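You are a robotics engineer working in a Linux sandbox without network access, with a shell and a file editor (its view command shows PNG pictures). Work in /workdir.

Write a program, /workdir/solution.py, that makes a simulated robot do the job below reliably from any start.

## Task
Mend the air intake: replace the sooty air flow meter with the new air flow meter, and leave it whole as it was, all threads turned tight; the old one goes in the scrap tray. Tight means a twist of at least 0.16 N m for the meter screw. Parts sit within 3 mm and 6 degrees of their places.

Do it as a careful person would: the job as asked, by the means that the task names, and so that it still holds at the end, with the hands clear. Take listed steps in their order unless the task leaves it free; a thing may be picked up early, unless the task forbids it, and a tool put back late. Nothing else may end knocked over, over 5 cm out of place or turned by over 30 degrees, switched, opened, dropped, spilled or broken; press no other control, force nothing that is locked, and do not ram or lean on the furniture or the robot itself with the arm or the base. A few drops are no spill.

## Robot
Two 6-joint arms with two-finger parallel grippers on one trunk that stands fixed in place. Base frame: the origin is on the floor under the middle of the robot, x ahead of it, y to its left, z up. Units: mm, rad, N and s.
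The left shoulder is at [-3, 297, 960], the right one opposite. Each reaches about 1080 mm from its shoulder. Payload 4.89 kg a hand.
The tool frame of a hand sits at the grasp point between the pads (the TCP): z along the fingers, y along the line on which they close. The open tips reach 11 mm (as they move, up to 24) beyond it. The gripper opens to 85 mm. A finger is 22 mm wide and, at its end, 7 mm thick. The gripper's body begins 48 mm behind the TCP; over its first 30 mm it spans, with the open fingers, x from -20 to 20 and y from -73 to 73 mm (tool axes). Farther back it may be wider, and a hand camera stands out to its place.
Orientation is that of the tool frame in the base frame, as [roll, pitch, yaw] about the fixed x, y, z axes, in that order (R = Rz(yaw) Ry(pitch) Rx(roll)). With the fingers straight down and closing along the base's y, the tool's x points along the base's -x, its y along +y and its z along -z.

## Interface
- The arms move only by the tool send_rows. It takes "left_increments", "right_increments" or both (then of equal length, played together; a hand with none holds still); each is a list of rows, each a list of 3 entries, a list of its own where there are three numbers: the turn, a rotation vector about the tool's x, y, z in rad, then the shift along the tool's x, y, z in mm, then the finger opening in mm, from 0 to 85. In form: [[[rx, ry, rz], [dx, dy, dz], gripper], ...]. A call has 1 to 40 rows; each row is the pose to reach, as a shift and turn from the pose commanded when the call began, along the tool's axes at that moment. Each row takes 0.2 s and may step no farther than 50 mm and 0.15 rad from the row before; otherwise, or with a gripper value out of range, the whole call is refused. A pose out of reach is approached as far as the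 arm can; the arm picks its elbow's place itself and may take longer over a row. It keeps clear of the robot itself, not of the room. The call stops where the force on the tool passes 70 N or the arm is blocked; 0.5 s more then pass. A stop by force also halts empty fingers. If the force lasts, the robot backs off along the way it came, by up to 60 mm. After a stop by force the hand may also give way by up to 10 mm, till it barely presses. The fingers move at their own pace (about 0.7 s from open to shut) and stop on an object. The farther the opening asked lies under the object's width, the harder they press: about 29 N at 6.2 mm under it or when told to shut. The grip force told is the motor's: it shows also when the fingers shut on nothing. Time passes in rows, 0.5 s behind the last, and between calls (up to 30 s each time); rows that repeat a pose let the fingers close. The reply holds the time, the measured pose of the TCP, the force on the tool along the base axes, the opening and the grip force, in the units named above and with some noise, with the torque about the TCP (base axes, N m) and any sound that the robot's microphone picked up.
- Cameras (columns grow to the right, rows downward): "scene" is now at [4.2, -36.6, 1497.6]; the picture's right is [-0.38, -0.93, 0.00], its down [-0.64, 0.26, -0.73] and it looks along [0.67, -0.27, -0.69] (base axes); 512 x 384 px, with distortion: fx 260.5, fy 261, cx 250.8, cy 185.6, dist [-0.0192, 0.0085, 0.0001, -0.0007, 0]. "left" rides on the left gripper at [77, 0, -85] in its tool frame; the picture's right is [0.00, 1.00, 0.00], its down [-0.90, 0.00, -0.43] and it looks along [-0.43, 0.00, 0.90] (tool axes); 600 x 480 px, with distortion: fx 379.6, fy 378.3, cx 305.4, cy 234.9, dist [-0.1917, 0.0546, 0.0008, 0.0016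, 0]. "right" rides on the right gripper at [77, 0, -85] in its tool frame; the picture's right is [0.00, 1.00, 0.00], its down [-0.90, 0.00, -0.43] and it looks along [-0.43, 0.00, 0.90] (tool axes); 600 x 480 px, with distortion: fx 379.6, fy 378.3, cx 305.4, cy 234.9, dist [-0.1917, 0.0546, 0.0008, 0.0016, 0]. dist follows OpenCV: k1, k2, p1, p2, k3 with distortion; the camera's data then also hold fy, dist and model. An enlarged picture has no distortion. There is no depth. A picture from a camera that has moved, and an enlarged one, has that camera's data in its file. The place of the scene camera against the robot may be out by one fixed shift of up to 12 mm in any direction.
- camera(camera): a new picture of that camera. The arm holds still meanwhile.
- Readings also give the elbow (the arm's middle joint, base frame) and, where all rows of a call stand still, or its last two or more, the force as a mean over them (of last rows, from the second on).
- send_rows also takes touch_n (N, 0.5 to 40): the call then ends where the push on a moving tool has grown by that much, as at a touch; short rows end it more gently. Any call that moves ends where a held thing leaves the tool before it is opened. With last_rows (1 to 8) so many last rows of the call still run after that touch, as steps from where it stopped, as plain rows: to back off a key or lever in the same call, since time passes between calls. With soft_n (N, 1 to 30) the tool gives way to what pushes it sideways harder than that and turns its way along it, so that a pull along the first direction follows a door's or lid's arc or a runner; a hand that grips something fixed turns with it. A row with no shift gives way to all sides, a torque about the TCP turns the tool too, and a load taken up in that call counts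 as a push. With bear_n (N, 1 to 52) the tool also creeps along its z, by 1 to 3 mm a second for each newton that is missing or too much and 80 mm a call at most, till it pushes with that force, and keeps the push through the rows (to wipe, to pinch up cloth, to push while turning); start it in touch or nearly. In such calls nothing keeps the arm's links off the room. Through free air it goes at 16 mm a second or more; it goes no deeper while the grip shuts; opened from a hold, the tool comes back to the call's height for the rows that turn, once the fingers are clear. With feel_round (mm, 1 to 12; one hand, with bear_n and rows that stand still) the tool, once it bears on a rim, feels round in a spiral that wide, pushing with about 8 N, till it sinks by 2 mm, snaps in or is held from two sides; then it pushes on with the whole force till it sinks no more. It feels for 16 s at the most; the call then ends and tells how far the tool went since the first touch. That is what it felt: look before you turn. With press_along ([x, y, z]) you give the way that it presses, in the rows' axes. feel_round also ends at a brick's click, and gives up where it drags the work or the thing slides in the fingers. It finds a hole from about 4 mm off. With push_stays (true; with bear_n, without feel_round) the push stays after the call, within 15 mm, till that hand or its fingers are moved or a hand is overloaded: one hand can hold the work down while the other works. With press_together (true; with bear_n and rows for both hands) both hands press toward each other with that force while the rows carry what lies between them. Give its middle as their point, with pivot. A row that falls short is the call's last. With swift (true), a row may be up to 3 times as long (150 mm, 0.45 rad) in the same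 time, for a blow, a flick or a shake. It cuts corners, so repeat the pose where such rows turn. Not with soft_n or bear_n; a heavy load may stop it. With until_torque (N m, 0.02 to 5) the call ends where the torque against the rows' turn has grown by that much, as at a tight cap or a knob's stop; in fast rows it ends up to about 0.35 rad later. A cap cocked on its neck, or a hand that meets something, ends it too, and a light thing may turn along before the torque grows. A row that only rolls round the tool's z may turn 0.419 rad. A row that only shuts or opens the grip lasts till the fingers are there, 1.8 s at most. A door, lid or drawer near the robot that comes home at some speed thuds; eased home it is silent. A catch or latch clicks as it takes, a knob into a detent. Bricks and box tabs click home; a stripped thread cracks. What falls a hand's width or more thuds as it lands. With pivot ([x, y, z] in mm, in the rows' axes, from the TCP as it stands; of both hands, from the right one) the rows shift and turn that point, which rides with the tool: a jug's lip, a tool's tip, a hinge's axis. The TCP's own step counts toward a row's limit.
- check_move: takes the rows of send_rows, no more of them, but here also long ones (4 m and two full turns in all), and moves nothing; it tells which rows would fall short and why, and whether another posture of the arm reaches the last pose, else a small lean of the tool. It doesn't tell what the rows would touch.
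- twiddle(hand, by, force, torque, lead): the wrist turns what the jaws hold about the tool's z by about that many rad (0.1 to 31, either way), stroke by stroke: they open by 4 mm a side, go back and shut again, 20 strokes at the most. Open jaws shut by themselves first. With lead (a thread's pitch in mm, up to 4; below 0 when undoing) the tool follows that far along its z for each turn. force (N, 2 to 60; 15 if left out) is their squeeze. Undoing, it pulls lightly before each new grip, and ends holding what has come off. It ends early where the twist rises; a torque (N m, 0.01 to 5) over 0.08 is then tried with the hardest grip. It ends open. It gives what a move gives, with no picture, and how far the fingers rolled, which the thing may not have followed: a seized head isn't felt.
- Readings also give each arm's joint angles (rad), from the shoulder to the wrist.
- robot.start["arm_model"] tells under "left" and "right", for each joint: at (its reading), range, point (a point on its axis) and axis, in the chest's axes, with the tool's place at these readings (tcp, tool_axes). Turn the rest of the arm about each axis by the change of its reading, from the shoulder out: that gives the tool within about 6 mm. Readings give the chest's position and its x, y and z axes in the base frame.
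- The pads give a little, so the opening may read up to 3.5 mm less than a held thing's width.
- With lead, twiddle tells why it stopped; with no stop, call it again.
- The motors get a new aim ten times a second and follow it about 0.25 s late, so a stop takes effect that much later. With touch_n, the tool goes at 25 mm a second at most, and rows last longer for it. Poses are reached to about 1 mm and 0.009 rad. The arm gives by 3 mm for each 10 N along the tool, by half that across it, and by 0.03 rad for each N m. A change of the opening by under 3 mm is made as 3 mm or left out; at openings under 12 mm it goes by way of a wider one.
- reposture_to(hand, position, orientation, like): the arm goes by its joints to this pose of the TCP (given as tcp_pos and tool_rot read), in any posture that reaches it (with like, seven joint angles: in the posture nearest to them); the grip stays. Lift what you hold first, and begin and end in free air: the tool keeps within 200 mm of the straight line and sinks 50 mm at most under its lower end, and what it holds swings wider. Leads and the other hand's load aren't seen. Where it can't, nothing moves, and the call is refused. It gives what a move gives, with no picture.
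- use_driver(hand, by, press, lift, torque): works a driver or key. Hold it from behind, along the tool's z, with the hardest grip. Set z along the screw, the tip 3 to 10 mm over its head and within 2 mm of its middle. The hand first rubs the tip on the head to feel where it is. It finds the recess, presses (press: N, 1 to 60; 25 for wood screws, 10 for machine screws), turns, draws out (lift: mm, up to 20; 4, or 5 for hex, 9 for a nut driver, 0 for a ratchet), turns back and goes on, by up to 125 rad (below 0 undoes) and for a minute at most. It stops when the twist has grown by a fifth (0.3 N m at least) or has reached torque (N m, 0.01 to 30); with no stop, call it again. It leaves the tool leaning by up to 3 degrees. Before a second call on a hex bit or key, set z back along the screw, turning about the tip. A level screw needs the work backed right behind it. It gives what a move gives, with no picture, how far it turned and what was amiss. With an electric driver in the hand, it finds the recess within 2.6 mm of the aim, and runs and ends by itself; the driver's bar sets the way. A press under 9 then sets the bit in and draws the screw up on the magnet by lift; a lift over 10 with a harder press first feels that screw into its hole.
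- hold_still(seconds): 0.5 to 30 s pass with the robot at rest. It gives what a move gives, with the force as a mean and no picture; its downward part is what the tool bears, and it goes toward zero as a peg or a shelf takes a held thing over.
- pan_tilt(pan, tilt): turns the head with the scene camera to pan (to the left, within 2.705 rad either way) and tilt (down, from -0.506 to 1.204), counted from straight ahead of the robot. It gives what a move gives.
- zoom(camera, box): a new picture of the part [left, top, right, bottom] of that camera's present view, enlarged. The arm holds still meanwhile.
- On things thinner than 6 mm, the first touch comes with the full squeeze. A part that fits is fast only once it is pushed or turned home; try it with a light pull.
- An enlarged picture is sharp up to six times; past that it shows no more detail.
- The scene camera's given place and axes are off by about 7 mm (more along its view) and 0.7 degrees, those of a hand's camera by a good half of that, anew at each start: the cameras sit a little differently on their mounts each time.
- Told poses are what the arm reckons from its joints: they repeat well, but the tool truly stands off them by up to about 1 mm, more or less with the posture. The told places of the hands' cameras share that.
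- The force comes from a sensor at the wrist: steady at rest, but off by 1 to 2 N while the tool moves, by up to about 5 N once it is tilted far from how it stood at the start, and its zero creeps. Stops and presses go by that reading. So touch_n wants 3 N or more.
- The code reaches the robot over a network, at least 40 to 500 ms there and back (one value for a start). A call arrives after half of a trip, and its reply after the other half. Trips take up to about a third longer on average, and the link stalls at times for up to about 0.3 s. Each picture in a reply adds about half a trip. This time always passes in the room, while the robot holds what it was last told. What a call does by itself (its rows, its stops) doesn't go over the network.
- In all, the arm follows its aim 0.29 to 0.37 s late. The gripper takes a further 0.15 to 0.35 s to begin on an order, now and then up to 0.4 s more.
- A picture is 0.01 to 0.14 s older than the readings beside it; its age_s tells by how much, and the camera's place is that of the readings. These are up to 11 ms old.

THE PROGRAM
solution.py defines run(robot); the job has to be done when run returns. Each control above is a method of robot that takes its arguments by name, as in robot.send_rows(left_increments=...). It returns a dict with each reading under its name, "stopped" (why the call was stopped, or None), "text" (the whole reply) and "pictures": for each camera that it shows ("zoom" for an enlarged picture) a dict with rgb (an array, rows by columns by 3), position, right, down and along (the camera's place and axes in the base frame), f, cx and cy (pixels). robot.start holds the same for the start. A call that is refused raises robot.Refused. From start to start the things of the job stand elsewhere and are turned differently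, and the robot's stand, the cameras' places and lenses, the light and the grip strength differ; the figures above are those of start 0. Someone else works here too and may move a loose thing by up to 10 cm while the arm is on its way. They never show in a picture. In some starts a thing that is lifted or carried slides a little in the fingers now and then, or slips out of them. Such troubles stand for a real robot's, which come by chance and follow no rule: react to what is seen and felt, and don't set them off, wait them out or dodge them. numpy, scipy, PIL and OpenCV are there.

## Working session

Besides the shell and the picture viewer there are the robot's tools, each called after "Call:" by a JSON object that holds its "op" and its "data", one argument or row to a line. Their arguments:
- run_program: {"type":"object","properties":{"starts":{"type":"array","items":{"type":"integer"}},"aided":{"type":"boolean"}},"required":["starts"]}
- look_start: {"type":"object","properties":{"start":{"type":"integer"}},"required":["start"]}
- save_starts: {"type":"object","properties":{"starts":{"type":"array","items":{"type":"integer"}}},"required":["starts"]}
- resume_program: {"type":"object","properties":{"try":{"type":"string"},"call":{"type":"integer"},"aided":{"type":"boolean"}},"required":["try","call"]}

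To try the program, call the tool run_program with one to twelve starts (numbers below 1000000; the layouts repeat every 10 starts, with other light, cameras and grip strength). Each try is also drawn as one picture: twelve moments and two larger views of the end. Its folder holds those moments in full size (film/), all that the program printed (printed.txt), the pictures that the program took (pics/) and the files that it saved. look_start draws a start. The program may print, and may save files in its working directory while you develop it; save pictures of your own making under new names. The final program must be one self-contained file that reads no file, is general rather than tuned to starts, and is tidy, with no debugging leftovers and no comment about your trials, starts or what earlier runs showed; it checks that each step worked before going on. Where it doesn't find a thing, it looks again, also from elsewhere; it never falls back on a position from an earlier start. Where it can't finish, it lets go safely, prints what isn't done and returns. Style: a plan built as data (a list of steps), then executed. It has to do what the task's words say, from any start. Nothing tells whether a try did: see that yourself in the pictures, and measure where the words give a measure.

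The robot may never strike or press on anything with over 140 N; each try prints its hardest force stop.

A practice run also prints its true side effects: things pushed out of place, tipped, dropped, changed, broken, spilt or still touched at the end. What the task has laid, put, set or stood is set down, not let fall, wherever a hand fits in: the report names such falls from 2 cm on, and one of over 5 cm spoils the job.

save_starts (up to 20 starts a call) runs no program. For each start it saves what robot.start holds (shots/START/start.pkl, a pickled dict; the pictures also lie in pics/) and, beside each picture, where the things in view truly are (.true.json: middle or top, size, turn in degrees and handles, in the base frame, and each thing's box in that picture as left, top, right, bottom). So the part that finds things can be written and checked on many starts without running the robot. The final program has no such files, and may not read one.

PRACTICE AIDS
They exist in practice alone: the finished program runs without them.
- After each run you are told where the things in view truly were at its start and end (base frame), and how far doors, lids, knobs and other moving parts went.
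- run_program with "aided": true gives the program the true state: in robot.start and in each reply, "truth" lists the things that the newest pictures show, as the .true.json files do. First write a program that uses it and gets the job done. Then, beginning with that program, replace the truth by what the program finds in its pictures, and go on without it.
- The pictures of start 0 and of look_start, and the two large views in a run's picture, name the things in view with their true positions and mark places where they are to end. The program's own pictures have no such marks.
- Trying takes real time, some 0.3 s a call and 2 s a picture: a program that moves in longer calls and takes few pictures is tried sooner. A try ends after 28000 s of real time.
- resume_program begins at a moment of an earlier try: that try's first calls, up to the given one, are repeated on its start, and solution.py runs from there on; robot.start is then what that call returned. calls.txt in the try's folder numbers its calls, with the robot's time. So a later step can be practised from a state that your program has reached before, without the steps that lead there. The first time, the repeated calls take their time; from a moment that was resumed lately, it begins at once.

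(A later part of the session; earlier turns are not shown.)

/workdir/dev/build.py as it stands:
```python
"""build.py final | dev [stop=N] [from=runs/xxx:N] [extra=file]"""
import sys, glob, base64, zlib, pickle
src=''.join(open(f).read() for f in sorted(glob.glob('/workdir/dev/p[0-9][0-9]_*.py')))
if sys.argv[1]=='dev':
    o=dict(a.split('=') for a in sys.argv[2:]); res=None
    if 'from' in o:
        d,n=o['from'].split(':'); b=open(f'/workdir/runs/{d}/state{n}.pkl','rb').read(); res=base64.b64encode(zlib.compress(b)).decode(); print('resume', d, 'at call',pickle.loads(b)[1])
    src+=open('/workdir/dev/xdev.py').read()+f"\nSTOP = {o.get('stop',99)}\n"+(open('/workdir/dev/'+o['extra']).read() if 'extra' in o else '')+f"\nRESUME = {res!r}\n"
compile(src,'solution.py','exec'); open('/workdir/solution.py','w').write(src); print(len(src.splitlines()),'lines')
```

```bash
cd /workdir/dev; ls -la; wc -l p*.py xdev.py build.py lib.py; cat p00_head.py p10_arm.py
```

```text
total 284
drwxr-xr-x 2 agent agent  4096 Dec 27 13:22 .
drwxr-xr-x 7 agent agent  4096 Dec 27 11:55 ..
-rw-r--r-- 1 agent agent  3524 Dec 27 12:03 base.py
-rw-r--r-- 1 agent agent   766 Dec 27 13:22 build.py
-rw-r--r-- 1 agent agent   758 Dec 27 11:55 e1.py
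-rw-r--r-- 1 agent agent  1171 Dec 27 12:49 e10.py
-rw-r--r-- 1 agent agent  2214 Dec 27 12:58 e11.py
-rw-r--r-- 1 agent agent   499 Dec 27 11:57 e2.py
-rw-r--r-- 1 agent agent  1134 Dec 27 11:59 e3.py
-rw-r--r-- 1 agent agent  1726 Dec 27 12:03 e4.py
-rw-r--r-- 1 agent agent   934 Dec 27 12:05 e5.py
-rw-r--r-- 1 agent agent   789 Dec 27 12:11 e6.py
-rw-r--r-- 1 agent agent  1499 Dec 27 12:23 e7.py
-rw-r--r-- 1 agent agent  1075 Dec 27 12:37 e8.py
-rw-r--r-- 1 agent agent  1533 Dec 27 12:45 e9.py
-rw-r--r-- 1 agent agent   483 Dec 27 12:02 kin2.py
-rw-r--r-- 1 agent agent  2142 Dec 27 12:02 kin_test.py
-rw-r--r-- 1 agent agent  1546 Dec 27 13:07 lib.py
-rw-r--r-- 1 agent agent   634 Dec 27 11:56 mont.py
-rw-r--r-- 1 agent agent   176 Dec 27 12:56 mount16.npy
-rw-r--r-- 1 agent agent   176 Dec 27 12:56 mount2.npy
-rw-r--r-- 1 agent agent   176 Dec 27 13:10 mount20.npy
-rw-r--r-- 1 agent agent   176 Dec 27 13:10 mount21.npy
-rw-r--r-- 1 agent agent   176 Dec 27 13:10 mount22.npy
-rw-r--r-- 1 agent agent   176 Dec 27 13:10 mount23.npy
-rw-r--r-- 1 agent agent   176 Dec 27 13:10 mount24.npy
-rw-r--r-- 1 agent agent   176 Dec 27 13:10 mount25.npy
-rw-r--r-- 1 agent agent   176 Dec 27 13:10 mount26.npy
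-rw-r--r-- 1 agent agent   176 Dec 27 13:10 mount27.npy
-rw-r--r-- 1 agent agent   176 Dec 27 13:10 mount28.npy
-rw-r--r-- 1 agent agent   176 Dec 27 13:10 mount29.npy
-rw-r--r-- 1 agent agent   176 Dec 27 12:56 mount4.npy
-rw-r--r-- 1 agent agent   176 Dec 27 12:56 mount5.npy
-rw-r--r-- 1 agent agent   320 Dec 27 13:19 p00_head.py
-rw-r--r-- 1 agent agent 10464 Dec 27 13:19 p10_arm.py
-rw-r--r-- 1 agent agent  8053 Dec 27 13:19 p20_view.py
-rw-r--r-- 1 agent agent  1708 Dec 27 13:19 p25_eye.py
-rw-r--r-- 1 agent agent 14243 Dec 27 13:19 p30_shape.py
-rw-r--r-- 1 agent agent  5021 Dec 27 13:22 p35_things.py
-rw-r--r-- 1 agent agent  7276 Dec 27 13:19 p40_room.py
-rw-r--r-- 1 agent agent 15575 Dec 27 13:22 p50_sight.py
-rw-r--r-- 1 agent agent  8575 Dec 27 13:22 p60_job.py
-rw-r--r-- 1 agent agent   927 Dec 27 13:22 p90_plan.py
-rw-r--r-- 1 agent agent  1093 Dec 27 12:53 t1.py
-rw-r--r-- 1 agent agent  1094 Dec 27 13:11 t10.py
-rw-r--r-- 1 agent agent  2987 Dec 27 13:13 t11.py
-rw-r--r-- 1 agent agent  2424 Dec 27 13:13 t12.py
-rw-r--r-- 1 agent agent  1366 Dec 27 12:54 t2.py
-rw-r--r-- 1 agent agent  2390 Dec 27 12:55 t3.py
-rw-r--r-- 1 agent agent   879 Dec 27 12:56 t4.py
-rw-r--r-- 1 agent agent   289 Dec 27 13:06 t5.py
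-rw-r--r-- 1 agent agent  1080 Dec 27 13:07 t6.py
-rw-r--r-- 1 agent agent  1591 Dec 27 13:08 t7.py
-rw-r--r-- 1 agent agent  1831 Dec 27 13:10 t8.py
-rw-r--r-- 1 agent agent   407 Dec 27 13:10 t9.py
-rw-r--r-- 1 agent agent  5464 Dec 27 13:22 xdev.py
-rw-r--r-- 1 agent agent  2785 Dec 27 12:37 xtra.py
   12 p00_head.py
  269 p10_arm.py
  182 p20_view.py
   39 p25_eye.py
  280 p30_shape.py
   93 p35_things.py
  149 p40_room.py
  287 p50_sight.py
  175 p60_job.py
   31 p90_plan.py
  107 xdev.py
    9 build.py
   22 lib.py
 1655 total
"""Replace the sooty air flow meter of the air intake with the new one."""
import collections
import functools
import itertools
import math

import cv2
import numpy as np
from scipy import ndimage
from scipy.optimize import least_squares
from scipy.spatial import ConvexHull
from scipy.spatial.transform import Rotation


# ---------------------------------------------------------------- geometry

UP = np.array([0.0, 0.0, 1.0])
CAMERA_AT = np.array([77.0, 0.0, -85.0])
CAMERA_LEAN = math.atan2(0.4296, 0.9031)


class Trouble(Exception):
    """A step did not work out."""


class Slipped(Trouble):
    """The thing in the fingers has left them, at about the given pose."""

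    def __init__(self, name, pose):
        super().__init__(f"the {name} slipped out of the fingers")
        self.name, self.pose = name, pose


def unit(v):
    v = np.asarray(v, float)
    return v / np.linalg.norm(v)


def turn(vector):
    return Rotation.from_rotvec(vector).as_matrix()


def turn_of(matrix):
    return Rotation.from_matrix(matrix).as_rotvec()


def rz(angle):
    return turn([0.0, 0.0, angle])


def heading(yaw):
    return np.array([math.cos(yaw), math.sin(yaw), 0.0])


def yaw_of(v):
    return math.atan2(v[1], v[0])


def wrap(angle, period=2 * math.pi):
    return (angle + period / 2) % period - period / 2


def flat(v):
    return np.array([v[0], v[1], 0.0])


def at_height(p, z):
    return np.array([p[0], p[1], z])


def facing(yaw, lean=0.0):
    """Tool axes with the fingers down, leaning towards yaw, and the camera behind them."""
    return rz(yaw + math.pi) @ np.diag([1.0, -1.0, -1.0]) @ turn([0.0, -lean, 0.0])


def finger_reach(width):
    """How far the finger tips stand beyond the TCP at this opening."""
    return 24.0 - 57.15 + math.sqrt(57.15 ** 2 - (width / 2 - 6.5) ** 2)


class Pose:
    """Where a thing is: its origin and its axes."""

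    def __init__(self, p, R=None):
        self.p, self.R = np.array(p, float), np.eye(3) if R is None else np.array(R, float)

    def __call__(self, points):
        return np.asarray(points, float) @ self.R.T + self.p

    def __matmul__(self, other):
        return Pose(self(other.p), self.R @ other.R)

    def inverse(self):
        return Pose(-self.p @ self.R, self.R.T)

    @property
    def yaw(self):
        return yaw_of(self.R[:, 0])

    @property
    def tilt(self):
        return math.acos(min(1.0, max(-1.0, self.R[2, 2])))

    def moved(self, shift):
        return Pose(self.p + shift, self.R)

    def backed(self, distance):
        """The same pose, that far back along its own z."""
        return self.moved(-distance * self.R[:, 2])


class Chain:
    """Kinematics of one arm, from the model that the robot gives."""

    def __init__(self, model, chest, axes):
        self.used = [i for i, a in enumerate(model["axis"]) if np.linalg.norm(a) > 0.5]
        self.zero = np.array(model["at"])[self.used]
        self.range = np.array(model["range"])[self.used]
        self.points = np.array(model["point"])[self.used] @ axes + chest
        self.axes = np.array([unit(model["axis"][i]) for i in self.used]) @ axes
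        self.tcp = np.array(model["tcp"]) @ axes + chest
        self.tool = Rotation.from_matrix(axes.T @ np.array(model["tool_axes"]).T).as_matrix()
        self.roll_sign = math.copysign(1.0, self.axes[5] @ self.tool[:, 2])
        self.span = np.linalg.norm(np.diff(np.vstack([self.points[1:], self.tcp]), axis=0), axis=1).sum()

    def forward(self, q):
        turns = turn(self.axes * (q - self.zero)[:, None])
        R, t, points, axes = np.eye(3), np.zeros(3), [], []
        for point, axis, step in zip(self.points, self.axes, turns):
            points.append(R @ point + t)
            axes.append(R @ axis)
            t = t + R @ (point - step @ point)
            R = R @ step
        return R @ self.tcp + t, R @ self.tool, np.array(points), np.array(axes)

    def solve(self, tool, q):
        """Joint angles near q for a pose, or None. The last joint is left unbounded."""
        low, high = self.range[:, 0].copy(), self.range[:, 1].copy()
        low[2], low[5], high[5] = 0.12, -20.0, 20.0
        q = np.clip(q, low, high)
        for _ in range(40):
            here, axes_now, points, axes = self.forward(q)
            miss = np.r_[tool.p - here, 300 * turn_of(tool.R @ axes_now.T)]
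            if np.linalg.norm(miss) < 0.3:
                return q
            J = np.c_[np.cross(axes, here - points), 300 * axes].T
            step = np.linalg.solve(J.T @ J + 25 * np.eye(6), J.T @ miss)
            q = np.clip(q + step * min(1.0, 0.4 / np.abs(step).max()), low, high)
        return None

    def allows(self, q, margin=0.04):
        return q is not None and np.all(q > self.range[:, 0] + margin) and np.all(q < self.range[:, 1] - margin)

    def posture(self, tool):
        """Joint angles for a pose in the usual elbow-up posture, or None if out of reach."""
        if np.linalg.norm(tool.p - self.points[1]) > self.span:
            return None
        q = self.solve(tool, self.zero)
        if q is not None:
            q[5] = wrap(q[5])
        return q if self.allows(q, 0.08) else None

    def line(self, start, q, goal):
        """A straight move as a function of 0 to 1, rolled the way round that the last joint
        allows, and the angle that it turns through."""
        z = start.R.T @ goal.R[:, 2]
        swing = np.cross(UP, z)
        swing *= math.atan2(np.linalg.norm(swing), z[2]) / max(np.linalg.norm(swing), 1e-9)
        roll = turn_of((start.R @ turn(swing)).T @ goal.R)[2]

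        def along(s):
            return Pose(start.p + s * (goal.p - start.p), start.R @ turn(s * swing) @ rz(s * roll))

        if abs(q[5]) + abs(roll) + np.linalg.norm(swing) > 2.0:
            for s in (0.25, 0.5, 0.75, 1.0):
                solved = self.solve(along(s), q)
                q = q if solved is None else solved
            if abs(q[5]) > math.pi:
                roll -= math.copysign(2 * math.pi, q[5]) * self.roll_sign
        return along, math.hypot(np.linalg.norm(swing), roll)


# ---------------------------------------------------------------- one arm

class Arm:
    """One arm with its gripper: moves in base coordinates and keeps the newest readings."""

    def __init__(self, robot, side):
        self.robot, self.side = robot, side
        start = robot.start
        self.chain = Chain(start["arm_model"][side], np.array(start["chest position"], float),
                           np.array(start["chest axes"], float))
        self.base = flat(self.chain.points[0])
        self.read(start)
        self.opening = min(85.0, self.width)
        self.aim, self.landings = self.tool, 1
        self.load = None

    def read(self, reply):
        self.tool = Pose(reply[self.side + "_tcp_pos"],
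                         Rotation.from_euler("xyz", reply[self.side + "_tool_rot"]).as_matrix())
        self.force = np.array(reply[self.side + "_contact_force"], float)
        self.moment = np.array(reply[self.side + "_moment"], float)
        self.width = float(reply[self.side + "_width"])
        self.q = np.array(reply[self.side + "_joint angles"], float)[self.chain.used]
        return reply

    def call(self, name, **arguments):
        """Use a control that moves this arm; raises Slipped if its load has gone."""
        try:
            reply = self.read(getattr(self.robot, name)(**arguments))
        except self.robot.Refused as refusal:
            raise Trouble(f"the robot refused {name}: {refusal}")
        self.aim, self.landings = self.tool, 1
        self.check_load()
        return reply

    def check_load(self):
        if self.load and self.width < 0.6 * self.load.width:
            lost, self.load = self.load, None
            raise Slipped(lost.name, self.tool @ lost.in_hand)

    def send(self, rows, **options):
        """Play rows of (turn, shift) in the tool's axes. Each call lands a little off its aim,
        so the commanded pose is tracked as a running mean of the landings."""
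        aim, landings = self.aim @ Pose(rows[-1][1], turn(rows[-1][0])), self.landings
        rows = [[[float(x) for x in r], [float(x) for x in d], self.opening] for r, d in rows]
        reply = self.call("send_rows", **{self.side + "_increments": rows}, **options)
        off, twist = self.tool.p - aim.p, turn_of(aim.R.T @ self.tool.R)
        if not reply["stopped"] and not options.get("bear_n") and np.linalg.norm(off) < 1.6 \
                and np.linalg.norm(twist) < 0.025:
            self.landings = min(landings + 1, 4)
            self.aim = Pose(aim.p + off / self.landings, aim.R @ turn(twist / self.landings))
        return reply

    def move(self, *goals, step=45.0, pace=0.14, **options):
        """Go along straight lines through some poses; returns why it stopped, or None."""
        poses, start, q = [], self.aim, self.q
        for goal in goals:
            along, angle = self.chain.line(start, q, goal)
            n = max(1, math.ceil(max(np.linalg.norm(goal.p - start.p) / step, angle / pace)))
            poses += [along(k / n) for k in range(1, n + 1)]
            start, q = goal, self.chain.posture(goal)
            q = self.q if q is None else q
        while poses:
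            rows = [self.aim.inverse() @ pose for pose in poses[:40]]
            poses = poses[40:]
            stopped = self.send([(turn_of(row.R), row.p) for row in rows], **options)["stopped"]
            if stopped:
                return stopped
        return None

    def go(self, *goals, **options):
        """A move through free air, which has to arrive."""
        for way in (goals, goals[-1:]):
            stopped = self.move(*way, **options)
            if stopped:
                raise Trouble(f"the {self.side} arm was stopped: {stopped}")
            miss = goals[-1].inverse() @ self.tool
            if np.linalg.norm(miss.p) < 2.5 and np.linalg.norm(turn_of(miss.R)) < 0.03:
                return
            if np.linalg.norm(miss.p) > 30.0 or np.linalg.norm(turn_of(miss.R)) > 0.3:
                break
        raise Trouble(f"the {self.side} arm does not reach {np.round(goals[-1].p)}")

    def feel(self, goal, force=5.0, step=3.0):
        """Go towards a pose till something is touched; returns how far short it stopped."""
        start = self.tool.p
        self.move(goal, step=step, touch_n=force)
        return float((goal.p - self.tool.p) @ unit(goal.p - start))

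    def grip(self, opening):
        self.opening = float(opening)
        self.send([(np.zeros(3), np.zeros(3))])
        return self.width

    def rest(self, seconds=0.5):
        """The mean force while the robot stands still."""
        self.read(self.robot.hold_still(seconds=seconds))
        self.check_load()
        return self.force
```

```bash
cd /workdir/dev; cat p20_view.py p25_eye.py p30_shape.py
```

```text
# ---------------------------------------------------------------- pictures

class View:
    """A picture with its camera. mount (turn, shift in the camera's axes) corrects the told pose."""

    def __init__(self, picture, mount):
        self.rgb = np.ascontiguousarray(picture["rgb"]).astype(np.uint8)
        self.told_p = np.array(picture["position"], float)
        axes = np.array([picture["right"], picture["down"], picture["along"]], float).T
        self.told_R = Rotation.from_matrix(axes).as_matrix()
        self.focal = np.array([picture["f"], picture.get("fy", picture["f"])], float)
        self.centre = np.array([picture["cx"], picture["cy"]], float)
        dist = picture.get("dist")
        self.dist = np.zeros(5) if dist is None else np.array(dist, float)
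        self.size = np.array(self.rgb.shape[1::-1], float)
        self.remount(mount)

    def remount(self, mount):
        self.p = self.told_p + self.told_R @ mount[3:]
        self.R = self.told_R @ turn(mount[:3])

    def project(self, points):
        local = (np.asarray(points, float) - self.p) @ self.R
        depth = np.maximum(local[..., 2], 1.0)
        x, y = local[..., 0] / depth, local[..., 1] / depth
        if self.dist.any():
            k1, k2, p1, p2, k3 = self.dist
            r2 = np.minimum(x * x + y * y, 2.5)
            gain = 1 + r2 * (k1 + r2 * (k2 + r2 * k3))
            x, y = (x * gain + 2 * p1 * x * y + p2 * (r2 + 2 * x * x),
                    y * gain + p1 * (r2 + 2 * y * y) + 2 * p2 * x * y)
        return np.stack([x, y], -1) * self.focal + self.centre

    def rays(self, pixels):
        pixels = np.asarray(pixels, float)
        xy = (pixels.reshape(-1, 2) - self.centre) / self.focal
        if self.dist.any():
            xy = cv2.undistortPoints(xy[:, None], np.eye(3), self.dist)[:, 0]
        rays = np.c_[xy, np.ones(len(xy))] @ self.R.T
        return (rays / np.linalg.norm(rays, axis=1, keepdims=True)).reshape(pixels.shape[:-1] + (3,))

    def on_level(self, pixels, z):
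        rays = self.rays(pixels)
        return self.p + rays * ((z - self.p[2]) / np.minimum(rays[..., 2], -1e-3))[..., None]

    def scale(self, point):
        """Pixels for each mm at that point."""
        return self.focal[0] / max((np.asarray(point) - self.p) @ self.R[:, 2], 1.0)

    def shows(self, points, margin=2.0):
        pixels = self.project(points)
        return np.all((pixels > margin) & (pixels < self.size - 1 - margin), axis=-1)

    def sample(self, image, points):
        """Values of an image of this view at a 2-D array of points in the room."""
        pixels = self.project(points).astype(np.float32)
        return cv2.remap(image, pixels, None, cv2.INTER_LINEAR, borderMode=cv2.BORDER_REPLICATE)

    def logs(self):
        """Logarithms of red, green and blue, so that steps count alike in light and shadow."""
        return np.log(cv2.GaussianBlur(self.rgb.astype(np.float32), (0, 0), 0.9) + 8.0)


def brightness(view):
    return view.logs.mean(axis=2)


def darkness(view):
    return -brightness(view)


def whiteness(view):
    return view.logs.min(axis=2)


def warmth(view):
    return view.logs[..., 0] - view.logs[..., 2]


def redness(view):
    return view.logs[..., 0] - view.logs[..., 1]


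def greenness(view):
    return view.logs[..., 1] - (view.logs[..., 0] + view.logs[..., 2]) / 2


def blackness(view):
    """High on dark, colourless things; the bench stays low even where it lies in shadow."""
    return 5.0 - brightness(view) - 2.0 * warmth(view)


def level_grid(centre, half, pitch):
    """A square of points on the level of centre; rows run along y, columns along x."""
    steps = np.arange(-half, half + pitch / 2, pitch)
    x, y = np.meshgrid(steps, steps)
    return np.asarray(centre, float) + np.stack([x, y, 0 * x], -1)


def meet(sightings):
    """The point nearest to the rays (view, pixel), and how far the worst ray misses it."""
    A, b, parts = np.zeros((3, 3)), np.zeros(3), []
    for view, pixel in sightings:
        ray = view.rays(pixel)
        across = np.eye(3) - np.outer(ray, ray)
        A, b = A + across, b + across @ view.p
        parts.append((across, view.p))
    point = np.linalg.lstsq(A, b, rcond=None)[0]
    return point, max(np.linalg.norm(across @ (point - p)) for across, p in parts)


def round_scores(view, image, centre, half, inner, outer):
    """For level points about centre, how far the image within the inner radii stands above all
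    four quarters of the band between the outer radii. Returns the points and their scores."""
    pitch = inner[1] / 10
    n = math.ceil(outer[1] / pitch)
    grid = level_grid(centre, half + n * pitch, pitch)
    patch = view.sample(image, grid)
    y, x = np.mgrid[-n:n + 1, -n:n + 1] * pitch
    r = np.hypot(x, y)

    def mean(where):
        return cv2.filter2D(patch, -1, (where / where.sum()).astype(np.float32))[n:-n, n:-n]

    band = (r >= outer[0]) & (r <= outer[1])
    quarters = [mean(band & side) for side in (x > abs(y), x < -abs(y), y > abs(x), y < -abs(x))]
    scores = mean((r >= inner[0]) & (r <= inner[1])) - (np.max(quarters, axis=0) + np.mean(quarters, axis=0)) / 2
    grid = grid[n:-n, n:-n]
    return grid, np.where(view.shows(grid), scores, -1.0)


def trace_circle(view, image, centre, radius, reach, ridge=False):
    """Fit a level circle, within reach of a guess, to the edge where the image falls outwards,
    or to its ridge. Returns its centre, its radius and the share of the rim that lies on it."""
    angles = np.linspace(0, 2 * math.pi, 72, endpoint=False)
    spokes = np.stack([np.cos(angles), np.sin(angles), 0 * angles], -1)
    centre, share = np.array(centre, float), 0.0
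    for span in (reach, max(reach / 2.5, 0.5)):
        steps = radius + np.linspace(-span, span, 41)
        values = view.sample(image, centre + spokes[:, None] * steps[None, :, None])
        values = ndimage.gaussian_filter1d(values, 1.0, axis=1)
        peaks = values - values.min(axis=1, keepdims=True) if ridge else -np.gradient(values, axis=1)
        weight = np.clip(peaks - 0.6 * peaks.max(axis=1, keepdims=True), 0, None) + 1e-12
        weight *= np.abs(np.arange(41) - peaks.argmax(axis=1)[:, None]) <= 10
        rim = spokes[:, :2] * ((weight * steps).sum(axis=1) / weight.sum(axis=1))[:, None]
        tolerance = max(0.08, 0.5 / view.scale(centre))
        fit = least_squares(lambda x: np.linalg.norm(rim - x[:2], axis=1) - x[2], [0.0, 0.0, radius],
                            loss="cauchy", f_scale=tolerance)
        centre, radius = centre + [fit.x[0], fit.x[1], 0.0], fit.x[2]
        share = np.mean(np.abs(fit.fun) < 2 * tolerance)
    return centre, radius, share


def find_hole(view, guess, radius, reach, contrast=0.3):
    """The middle of a dark round hole on the level of the guess, or None."""
    image = darkness(view)
    grid, scores = round_scores(view, image, guess, reach, (0, 0.9 * radius), (1.1 * radius, 1.4 * radius))
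    best = np.unravel_index(scores.argmax(), scores.shape)
    if scores[best] < contrast:
        return None
    centre, found, share = trace_circle(view, image, grid[best], radius, 0.25 * radius)
    return centre if share > 0.6 and abs(found / radius - 1) < 0.12 else None


def fit_mount(sightings, marks, apart):
    """The camera's error on its mount and the places of two level marks, that far apart, from
    sightings (view, number of the mark, pixel). Also returns the misses in mm."""
    spread = np.array([0.005] * 3 + [2.5] * 3)

    def misses(x):
        a, b = places = x[6:].reshape(2, 3)
        out = [0.1 * x[:6] / spread, [3 * (np.linalg.norm(a - b) - apart), 3 * (a[2] - b[2])]]
        for view, k, pixel in sightings:
            view.remount(x[:6])
            out.append((view.project(places[k]) - pixel) / view.scale(places[k]))
        return np.concatenate(out)

    fit = least_squares(misses, np.r_[np.zeros(6), np.ravel(marks)], x_scale=np.r_[spread, np.ones(6)])
    return fit.x[:6], fit.x[6:].reshape(2, 3), np.abs(misses(fit.x)[8:])


class Eye:
    """A camera of the robot; arm is the arm that carries it, if any."""

    def __init__(self, robot, name, arm=None):
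        self.robot, self.name, self.arm = robot, name, arm
        self.mount = np.zeros(6)
        self.wide = View(robot.start["pictures"][name], self.mount)
        if arm:
            self.in_tool = arm.tool.inverse() @ Pose(self.wide.told_p, self.wide.told_R)

    def view(self, picture):
        view = View(picture, self.mount)
        view.hand = hand_parts(self.arm.tool, self.arm.width)[:2] if self.arm else []
        return view

    def picture(self):
        picture = self.robot.camera(camera=self.name)["pictures"][self.name]
        self.wide = View(picture, self.mount)
        return self.view(picture)

    def look(self, target, half):
        """An enlarged picture of what lies within half mm of target."""
        wide = self.wide
        if self.arm:
            camera = self.arm.tool @ self.in_tool
            wide.told_p, wide.told_R = camera.p, camera.R
        wide.remount(self.mount)
        angles = np.linspace(0, 2 * math.pi, 12, endpoint=False)
        ray = unit(target - wide.p)
        right = unit(np.cross(wide.R[:, 1], ray))
        rim = target + half * (np.outer(np.cos(angles), right) + np.outer(np.sin(angles), np.cross(ray, right)))
        pixels = wide.project(rim)
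        low, high = pixels.min(axis=0), pixels.max(axis=0)
        extent = np.minimum(np.maximum(high - low, wide.size / 8), wide.size)
        low = np.clip((low + high - extent) / 2, 0, wide.size - extent)
        box = [float(x) for x in np.r_[low, low + extent]]
        return self.view(self.robot.zoom(camera=self.name, box=box)["pictures"]["zoom"])


# ---------------------------------------------------------------- shapes and their outlines

def block(x, y, z, edge=0.0):
    """Corners of a box, given by its three ranges, with its edges rounded off."""
    corners = np.array([[a, b, c] for a in x for b in y for c in z], float)
    if not edge:
        return corners
    inward = np.sign(corners.mean(axis=0) - corners) * edge
    bevels = np.array([[0, 1, 1], [1, 0, 1], [1, 1, 0], [1, 0.3, 0.3], [0.3, 1, 0.3], [0.3, 0.3, 1]])
    return (corners[:, None] + inward[:, None] * bevels).reshape(-1, 3)


def lathe(profile, x=0.0, y=0.0, sides=24):
    """A round solid about an upright axis, from (radius, height) pairs."""
    a = np.linspace(0, 2 * math.pi, sides, endpoint=False)
    return np.vstack([np.c_[x + r * np.cos(a), y + r * np.sin(a), np.full(sides, z)] for r, z in profile])


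def slab(corners, z):
    return np.array([[x, y, h] for x, y in corners for h in z], float)


class Solid:
    """Convex parts at a pose in the room."""

    def __init__(self, parts, pose):
        self.pose, self.parts = pose, [pose(part) for part in parts]
        self.faces = [np.unique(ConvexHull(part).equations.round(4), axis=0) for part in self.parts]

    def distance(self, points):
        """How far points are outside, never overstated; below 0 inside."""
        return np.min([(points @ f[:, :3].T + f[:, 3]).max(axis=-1) for f in self.faces], axis=0)

    def hides(self, eye, points):
        hidden = np.zeros(points.shape[:-1], bool)
        for f in self.faces:
            rate = (points - eye) @ f[:, :3].T
            at = -(f[:, :3] @ eye + f[:, 3]) / np.where(rate == 0, 1e-9, rate)
            enter, leave = np.where(rate < 0, at, 0.0).max(axis=-1), np.where(rate >= 0, at, 1.0).min(axis=-1)
            hidden |= enter < np.minimum(leave, 0.995)
        return hidden


def skin(parts, gap):
    """Points spread over a model's corners and edges, about gap apart."""
    points = []
    for part in parts:
        for a, b in itertools.combinations(part[ConvexHull(part).vertices], 2):
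            points.append(np.linspace(a, b, 2 + int(np.linalg.norm(a - b) / gap)))
    points = np.vstack(points)
    points = points[Solid(parts, Pose(np.zeros(3))).distance(points) > -0.8]
    chosen, far = [], np.linalg.norm(points - points.mean(axis=0), axis=1)
    while far.max() > gap or not chosen:
        chosen.append(points[far.argmax()])
        far = np.minimum(far if len(chosen) > 1 else np.inf, np.linalg.norm(points - chosen[-1], axis=1))
    return np.array(chosen)


def paint(view, parts, shrink=1):
    """The mask that convex parts (in room coordinates) cover in a view, made smaller by shrink."""
    mask = np.zeros((int(view.size[1]) // shrink, int(view.size[0]) // shrink), np.uint8)
    for part in parts:
        part = part[(part - view.p) @ view.R[:, 2] > 10.0]
        if len(part):
            pixels = np.clip((view.project(part) + 0.5) / shrink - 0.5, -4000, 4000)
            cv2.fillConvexPoly(mask, cv2.convexHull(np.round(pixels * 8).astype(np.int32)), 1, shift=3)
    return mask


def outline(view, parts, pose, gap, ignored):
    """Points of the model that form its outline in a view, with their outward normals there."""
    placed = [pose(part) for part in parts]
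    cover = paint(view, placed) | ignored
    points, normals = [np.zeros((0, 3))], [np.zeros((0, 2))]
    for world in placed:
        pixels = view.project(world)
        hull = cv2.convexHull(pixels.astype(np.float32), returnPoints=False)[:, 0]
        hull = np.r_[hull, hull[0]]
        edges = np.diff(pixels[hull], axis=0)
        lengths = np.linalg.norm(edges, axis=1) + 1e-9
        ends = np.cumsum(lengths)
        along = np.arange(gap / 2, min(ends[-1], 6000.0), gap)
        k = np.searchsorted(ends, along)
        s = (1 - (ends[k] - along) / lengths[k])[:, None]
        points.append(world[hull[k]] * (1 - s) + world[hull[k + 1]] * s)
        normals.append(edges[k][:, ::-1] * [1, -1] / lengths[k][:, None])
    points, normals = np.vstack(points), np.vstack(normals)
    inside = view.shows(points, 5.0)
    points, normals = points[inside], normals[inside]
    outside = np.round(view.project(points) + 2.5 * normals).astype(int)
    free = cover[outside[:, 1], outside[:, 0]] == 0
    return points[free], normals[free]


def find_edges(image, pixels, normals, reach, least):
    """Offsets along the normals to the best fall of the image, and whether there is one."""
    steps = np.arange(-math.ceil(reach) - 2, math.ceil(reach) + 3, dtype=float)
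    lines = (pixels[:, None] + normals[:, None] * steps[None, :, None]).astype(np.float32)
    profile = cv2.remap(image, lines, None, cv2.INTER_LINEAR, borderMode=cv2.BORDER_REPLICATE)
    fall = profile[:, :-2] - profile[:, 2:]
    steps = steps[1:-1]
    best = (fall * np.exp(-0.5 * (steps / (reach + 1)) ** 2))[:, 1:-1].argmax(axis=1) + 1
    rows = np.arange(len(best))
    before, peak, after = fall[rows, best - 1], fall[rows, best], fall[rows, best + 1]
    shift = np.clip((after - before) / np.maximum(4 * peak - 2 * before - 2 * after, 1e-6), -0.5, 0.5)
    return steps[best] + shift, peak > least


def fit_outline(views, feature, parts, pose, stiff, reaches, least, solids=(), ignored=None, axes=np.eye(3)):
    """Move a model till its outline lies on the edges where the feature falls outwards. stiff
    holds the expected errors (turns about and shifts along axes; 0 locks one), reaches the search
    widths in mm. Returns the pose and the share of the outline that found its edge."""
    stiff = np.array(stiff, float)
    free = stiff > 0
    images = [feature(view) for view in views]
    ignored = ignored or [0] * len(views)
    first, total, share = pose, np.zeros(6), 0.0
    for reach in reaches:
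        rows, misses, count = [np.zeros((0, 6))], [np.zeros(0)], 0
        for view, image, mask in zip(views, images, ignored):
            scale = view.scale(pose.p)
            world, normals = outline(view, parts, pose, max(3.0, 0.4 * scale), mask)
            for solid in solids:
                seen = ~solid.hides(view.p, world)
                world, normals = world[seen], normals[seen]
            if not len(world):
                continue
            pixels = view.project(world)
            offsets, good = find_edges(image, pixels, normals, max(1.5, reach * scale), least)
            pull = np.stack([((view.project(world + 0.1 * e) - pixels) * normals).sum(axis=1) for e in np.eye(3)], -1)
            rows.append((np.c_[np.cross(world - pose.p, pull) @ axes, pull @ axes] * 10 / scale)[good])
            misses.append(offsets[good] / scale)
            count += len(world)
        J, miss = np.vstack(rows)[:, free], np.concatenate(misses)
        if len(miss) < 8:
            return first, 0.0
        width = max(reach / 3, 0.5 / scale, 0.1)
        hold, step = (3 * width / stiff[free]) ** 2, np.zeros(free.sum())
        for _ in range(6):
            weight = 1 / (1 + ((miss - J @ step) / width) ** 2)
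            step = np.linalg.solve(J.T @ (J * weight[:, None]) + np.diag(hold),
                                   J.T @ (miss * weight) - hold * total[free])
        share = np.sum(np.abs(miss - J @ step) < max(0.4, 1.2 / scale)) / count
        total[free] += step
        full = np.zeros(6)
        full[free] = step
        pose = Pose(pose.p + axes @ full[3:], turn(axes @ full[:3]) @ pose.R)
    return pose, share


def blobs(image, levels, least, most):
    """Outlines of the patches that stand by each of the levels above the image's median."""
    areas = []
    for level in np.median(image) + np.array(levels):
        mask = cv2.morphologyEx((image > level).astype(np.uint8), cv2.MORPH_OPEN, np.ones((2, 2), np.uint8))
        for contour in cv2.findContours(mask, cv2.RETR_LIST, cv2.CHAIN_APPROX_SIMPLE)[0]:
            area, middle = cv2.contourArea(contour, True), contour[:, 0].mean(axis=0)
            if contour.min() < 2 or np.any(contour[:, 0].max(axis=0) > np.array(image.shape[::-1]) - 3):
                continue
            if least < -area < most and not any(abs(area / a - 1) < 0.06 and np.abs(middle - m).max() < 8 for a, m in areas):
                areas.append((area, middle))
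                yield contour


def centroid(mask):
    m = cv2.moments(mask, True)
    return np.array([m["m10"], m["m01"]]) / max(m["m00"], 1.0), m["m00"]


def lay_on_blob(view, contour, parts, level, period, convex):
    """The upright pose at which a model best covers a blob, and how well it does (0 to 1).
    The model's origin is on the given level; with none, the blob's size tells it."""
    shrink = 2 if cv2.contourArea(contour) > 1200 else 1
    blob = np.zeros((int(view.size[1]) // shrink, int(view.size[0]) // shrink), np.uint8)
    cv2.fillPoly(blob, [(cv2.convexHull(contour) if convex else contour) * 8 // shrink], 1, shift=3)
    pixel, area = centroid(blob)
    corners = np.vstack(parts)
    middle = (corners.min(axis=0) + corners.max(axis=0)) / 2
    ray = view.rays(pixel * shrink)
    if ray[2] > -0.2:
        return None, 0.0
    distance = 600.0 if level is None else (level + middle[2] - view.p[2]) / ray[2]

    def lay(yaw, distance):
        aim = pixel
        for step in range(3):
            ray = view.rays(aim * shrink)
            if level is not None:
                distance = (level + middle[2] - view.p[2]) / min(ray[2], -0.1)
            pose = Pose(view.p + distance * ray - rz(yaw) @ middle, rz(yaw))
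            mask = paint(view, [pose(part) for part in parts], shrink)
            painted, covered = centroid(mask)
            if not covered or (step == 0 and level is not None and not 0.4 < covered / area < 2.5):
                return 0.0, yaw, distance, pose
            aim, distance = aim + pixel - painted, distance * math.sqrt(covered / area)
        both = cv2.countNonZero(mask & blob)
        return both / (covered + area - both), yaw, distance, pose

    best = (0.0, 0.0, distance, None)
    for yaw in np.arange(0.0, period - 0.01, math.pi / 8):
        best = max(best, lay(yaw, best[2]), key=lambda b: b[0])
    for step in (0.2, 0.1, 0.05) if best[0] > 0.5 else ():
        best = max(best, lay(best[1] - step, best[2]), lay(best[1] + step, best[2]), key=lambda b: b[0])
    return best[3], best[0]


def spot(view, image, levels, parts, level, period, fits=lambda pose: True, convex=True, least=0.7):
    """The upright pose of a model that best explains some bright blob of the image, or None."""
    best = (least, None)
    for contour in blobs(image, levels, 60, image.size / 3):
        pose, score = lay_on_blob(view, contour, parts, level, period, convex)
        if score > best[0] and fits(pose):
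            best = (score, pose)
    return best[1]


def silhouette(view, image, around, size, ignored):
    """The patches near a point on which the image stands out from the background."""
    rows, columns = np.indices(image.shape)
    pixel = view.project(around)
    near = (np.hypot(columns - pixel[0], rows - pixel[1]) < size * view.scale(around)) & (ignored == 0)
    if near.sum() < 100:
        return np.zeros(image.shape, np.uint8)
    low, high = np.percentile(image[near], [45, 95])
    mask = cv2.morphologyEx(((image > 0.4 * low + 0.6 * high) & (ignored == 0)).astype(np.uint8),
                            cv2.MORPH_OPEN, np.ones((3, 3), np.uint8))
    labels, count = ndimage.label(mask)
    weights = np.bincount(labels[near], minlength=count + 1) * (np.arange(count + 1) > 0)
    return ndimage.binary_fill_holes((weights > 0.25 * weights.max())[labels]).astype(np.uint8)


def search_poses(views, feature, parts, around, solids, ignored):
    """The likeliest poses of a thing that may lie any way near a point, from its silhouettes in
    several views. solids are what it can neither enter nor be seen through."""
    points = skin(parts, 8.0)
    middle = points.mean(axis=0)
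    points, size = points - middle, np.linalg.norm(points - middle, axis=1).max()
    masks = [silhouette(view, feature(view), around, size, mask) for view, mask in zip(views, ignored)]
    if not all(mask.any() for mask in masks):
        return []
    around = meet([(view, centroid(mask)[0]) for view, mask in zip(views, masks)])[0]

    pitch, n = size / 14, 22
    grid = around + pitch * np.moveaxis(np.mgrid[-n:n + 1, -n:n + 1, -n:n + 1], 0, -1).reshape(2 * n + 1, -1, 3)
    outside = sum(np.clip(-solid.distance(grid), 0, None) for solid in solids)
    for view, mask, unknown in zip(views, masks, ignored):
        away = view.sample(cv2.distanceTransform(1 - (mask | unknown), cv2.DIST_L2, 3), grid) / view.scale(around)
        for solid in solids:
            away[solid.hides(view.p, grid)] = 0.0
        outside = np.maximum(outside, away)
    outside = ndimage.gaussian_filter(outside.reshape([2 * n + 1] * 3), 0.5)
    field = np.stack([outside, *np.gradient(outside, pitch)], -1)

    turns = Rotation.random(900, random_state=1).as_matrix()
    shifts = np.zeros((len(turns), 1, 3))
    for step in range(24):
        arms = points @ turns.transpose(0, 2, 1)
        cells = np.clip(np.round((arms + shifts) / pitch).astype(int) + n, 0, 2 * n)
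        values = field[cells[..., 0], cells[..., 1], cells[..., 2]]
        cost, push = (values[..., 0] ** 2).mean(axis=1), -values[..., 1:] * values[..., :1]
        shifts += 2.5 * push.mean(axis=1, keepdims=True)
        turns = turn(4.0 * np.cross(arms, push).mean(axis=1) / size ** 2) @ turns
        if step in (7, 15):
            keep = np.argsort(cost)[:len(cost) // 3]
            turns, shifts = turns[keep], shifts[keep]

    small = [mask[2::4, 2::4][:mask.shape[0] // 4, :mask.shape[1] // 4] for mask in masks]
    ranked = []
    for R, shift, miss in zip(turns, shifts[:, 0], cost):
        pose = Pose(around + shift - R @ middle, R)
        covered = [(paint(view, [pose(part) for part in parts], 4) & mask).sum() / max(mask.sum(), 1)
                   for view, mask in zip(views, small)]
        ranked.append((np.mean(covered) - 0.1 * math.sqrt(miss), pose))
    poses = []
    for _, pose in sorted(ranked, key=lambda r: -r[0]):
        if all(np.linalg.norm(turn_of(pose.R.T @ other.R)) > 0.5 for other in poses):
            poses.append(pose)
    return poses[:3]
```

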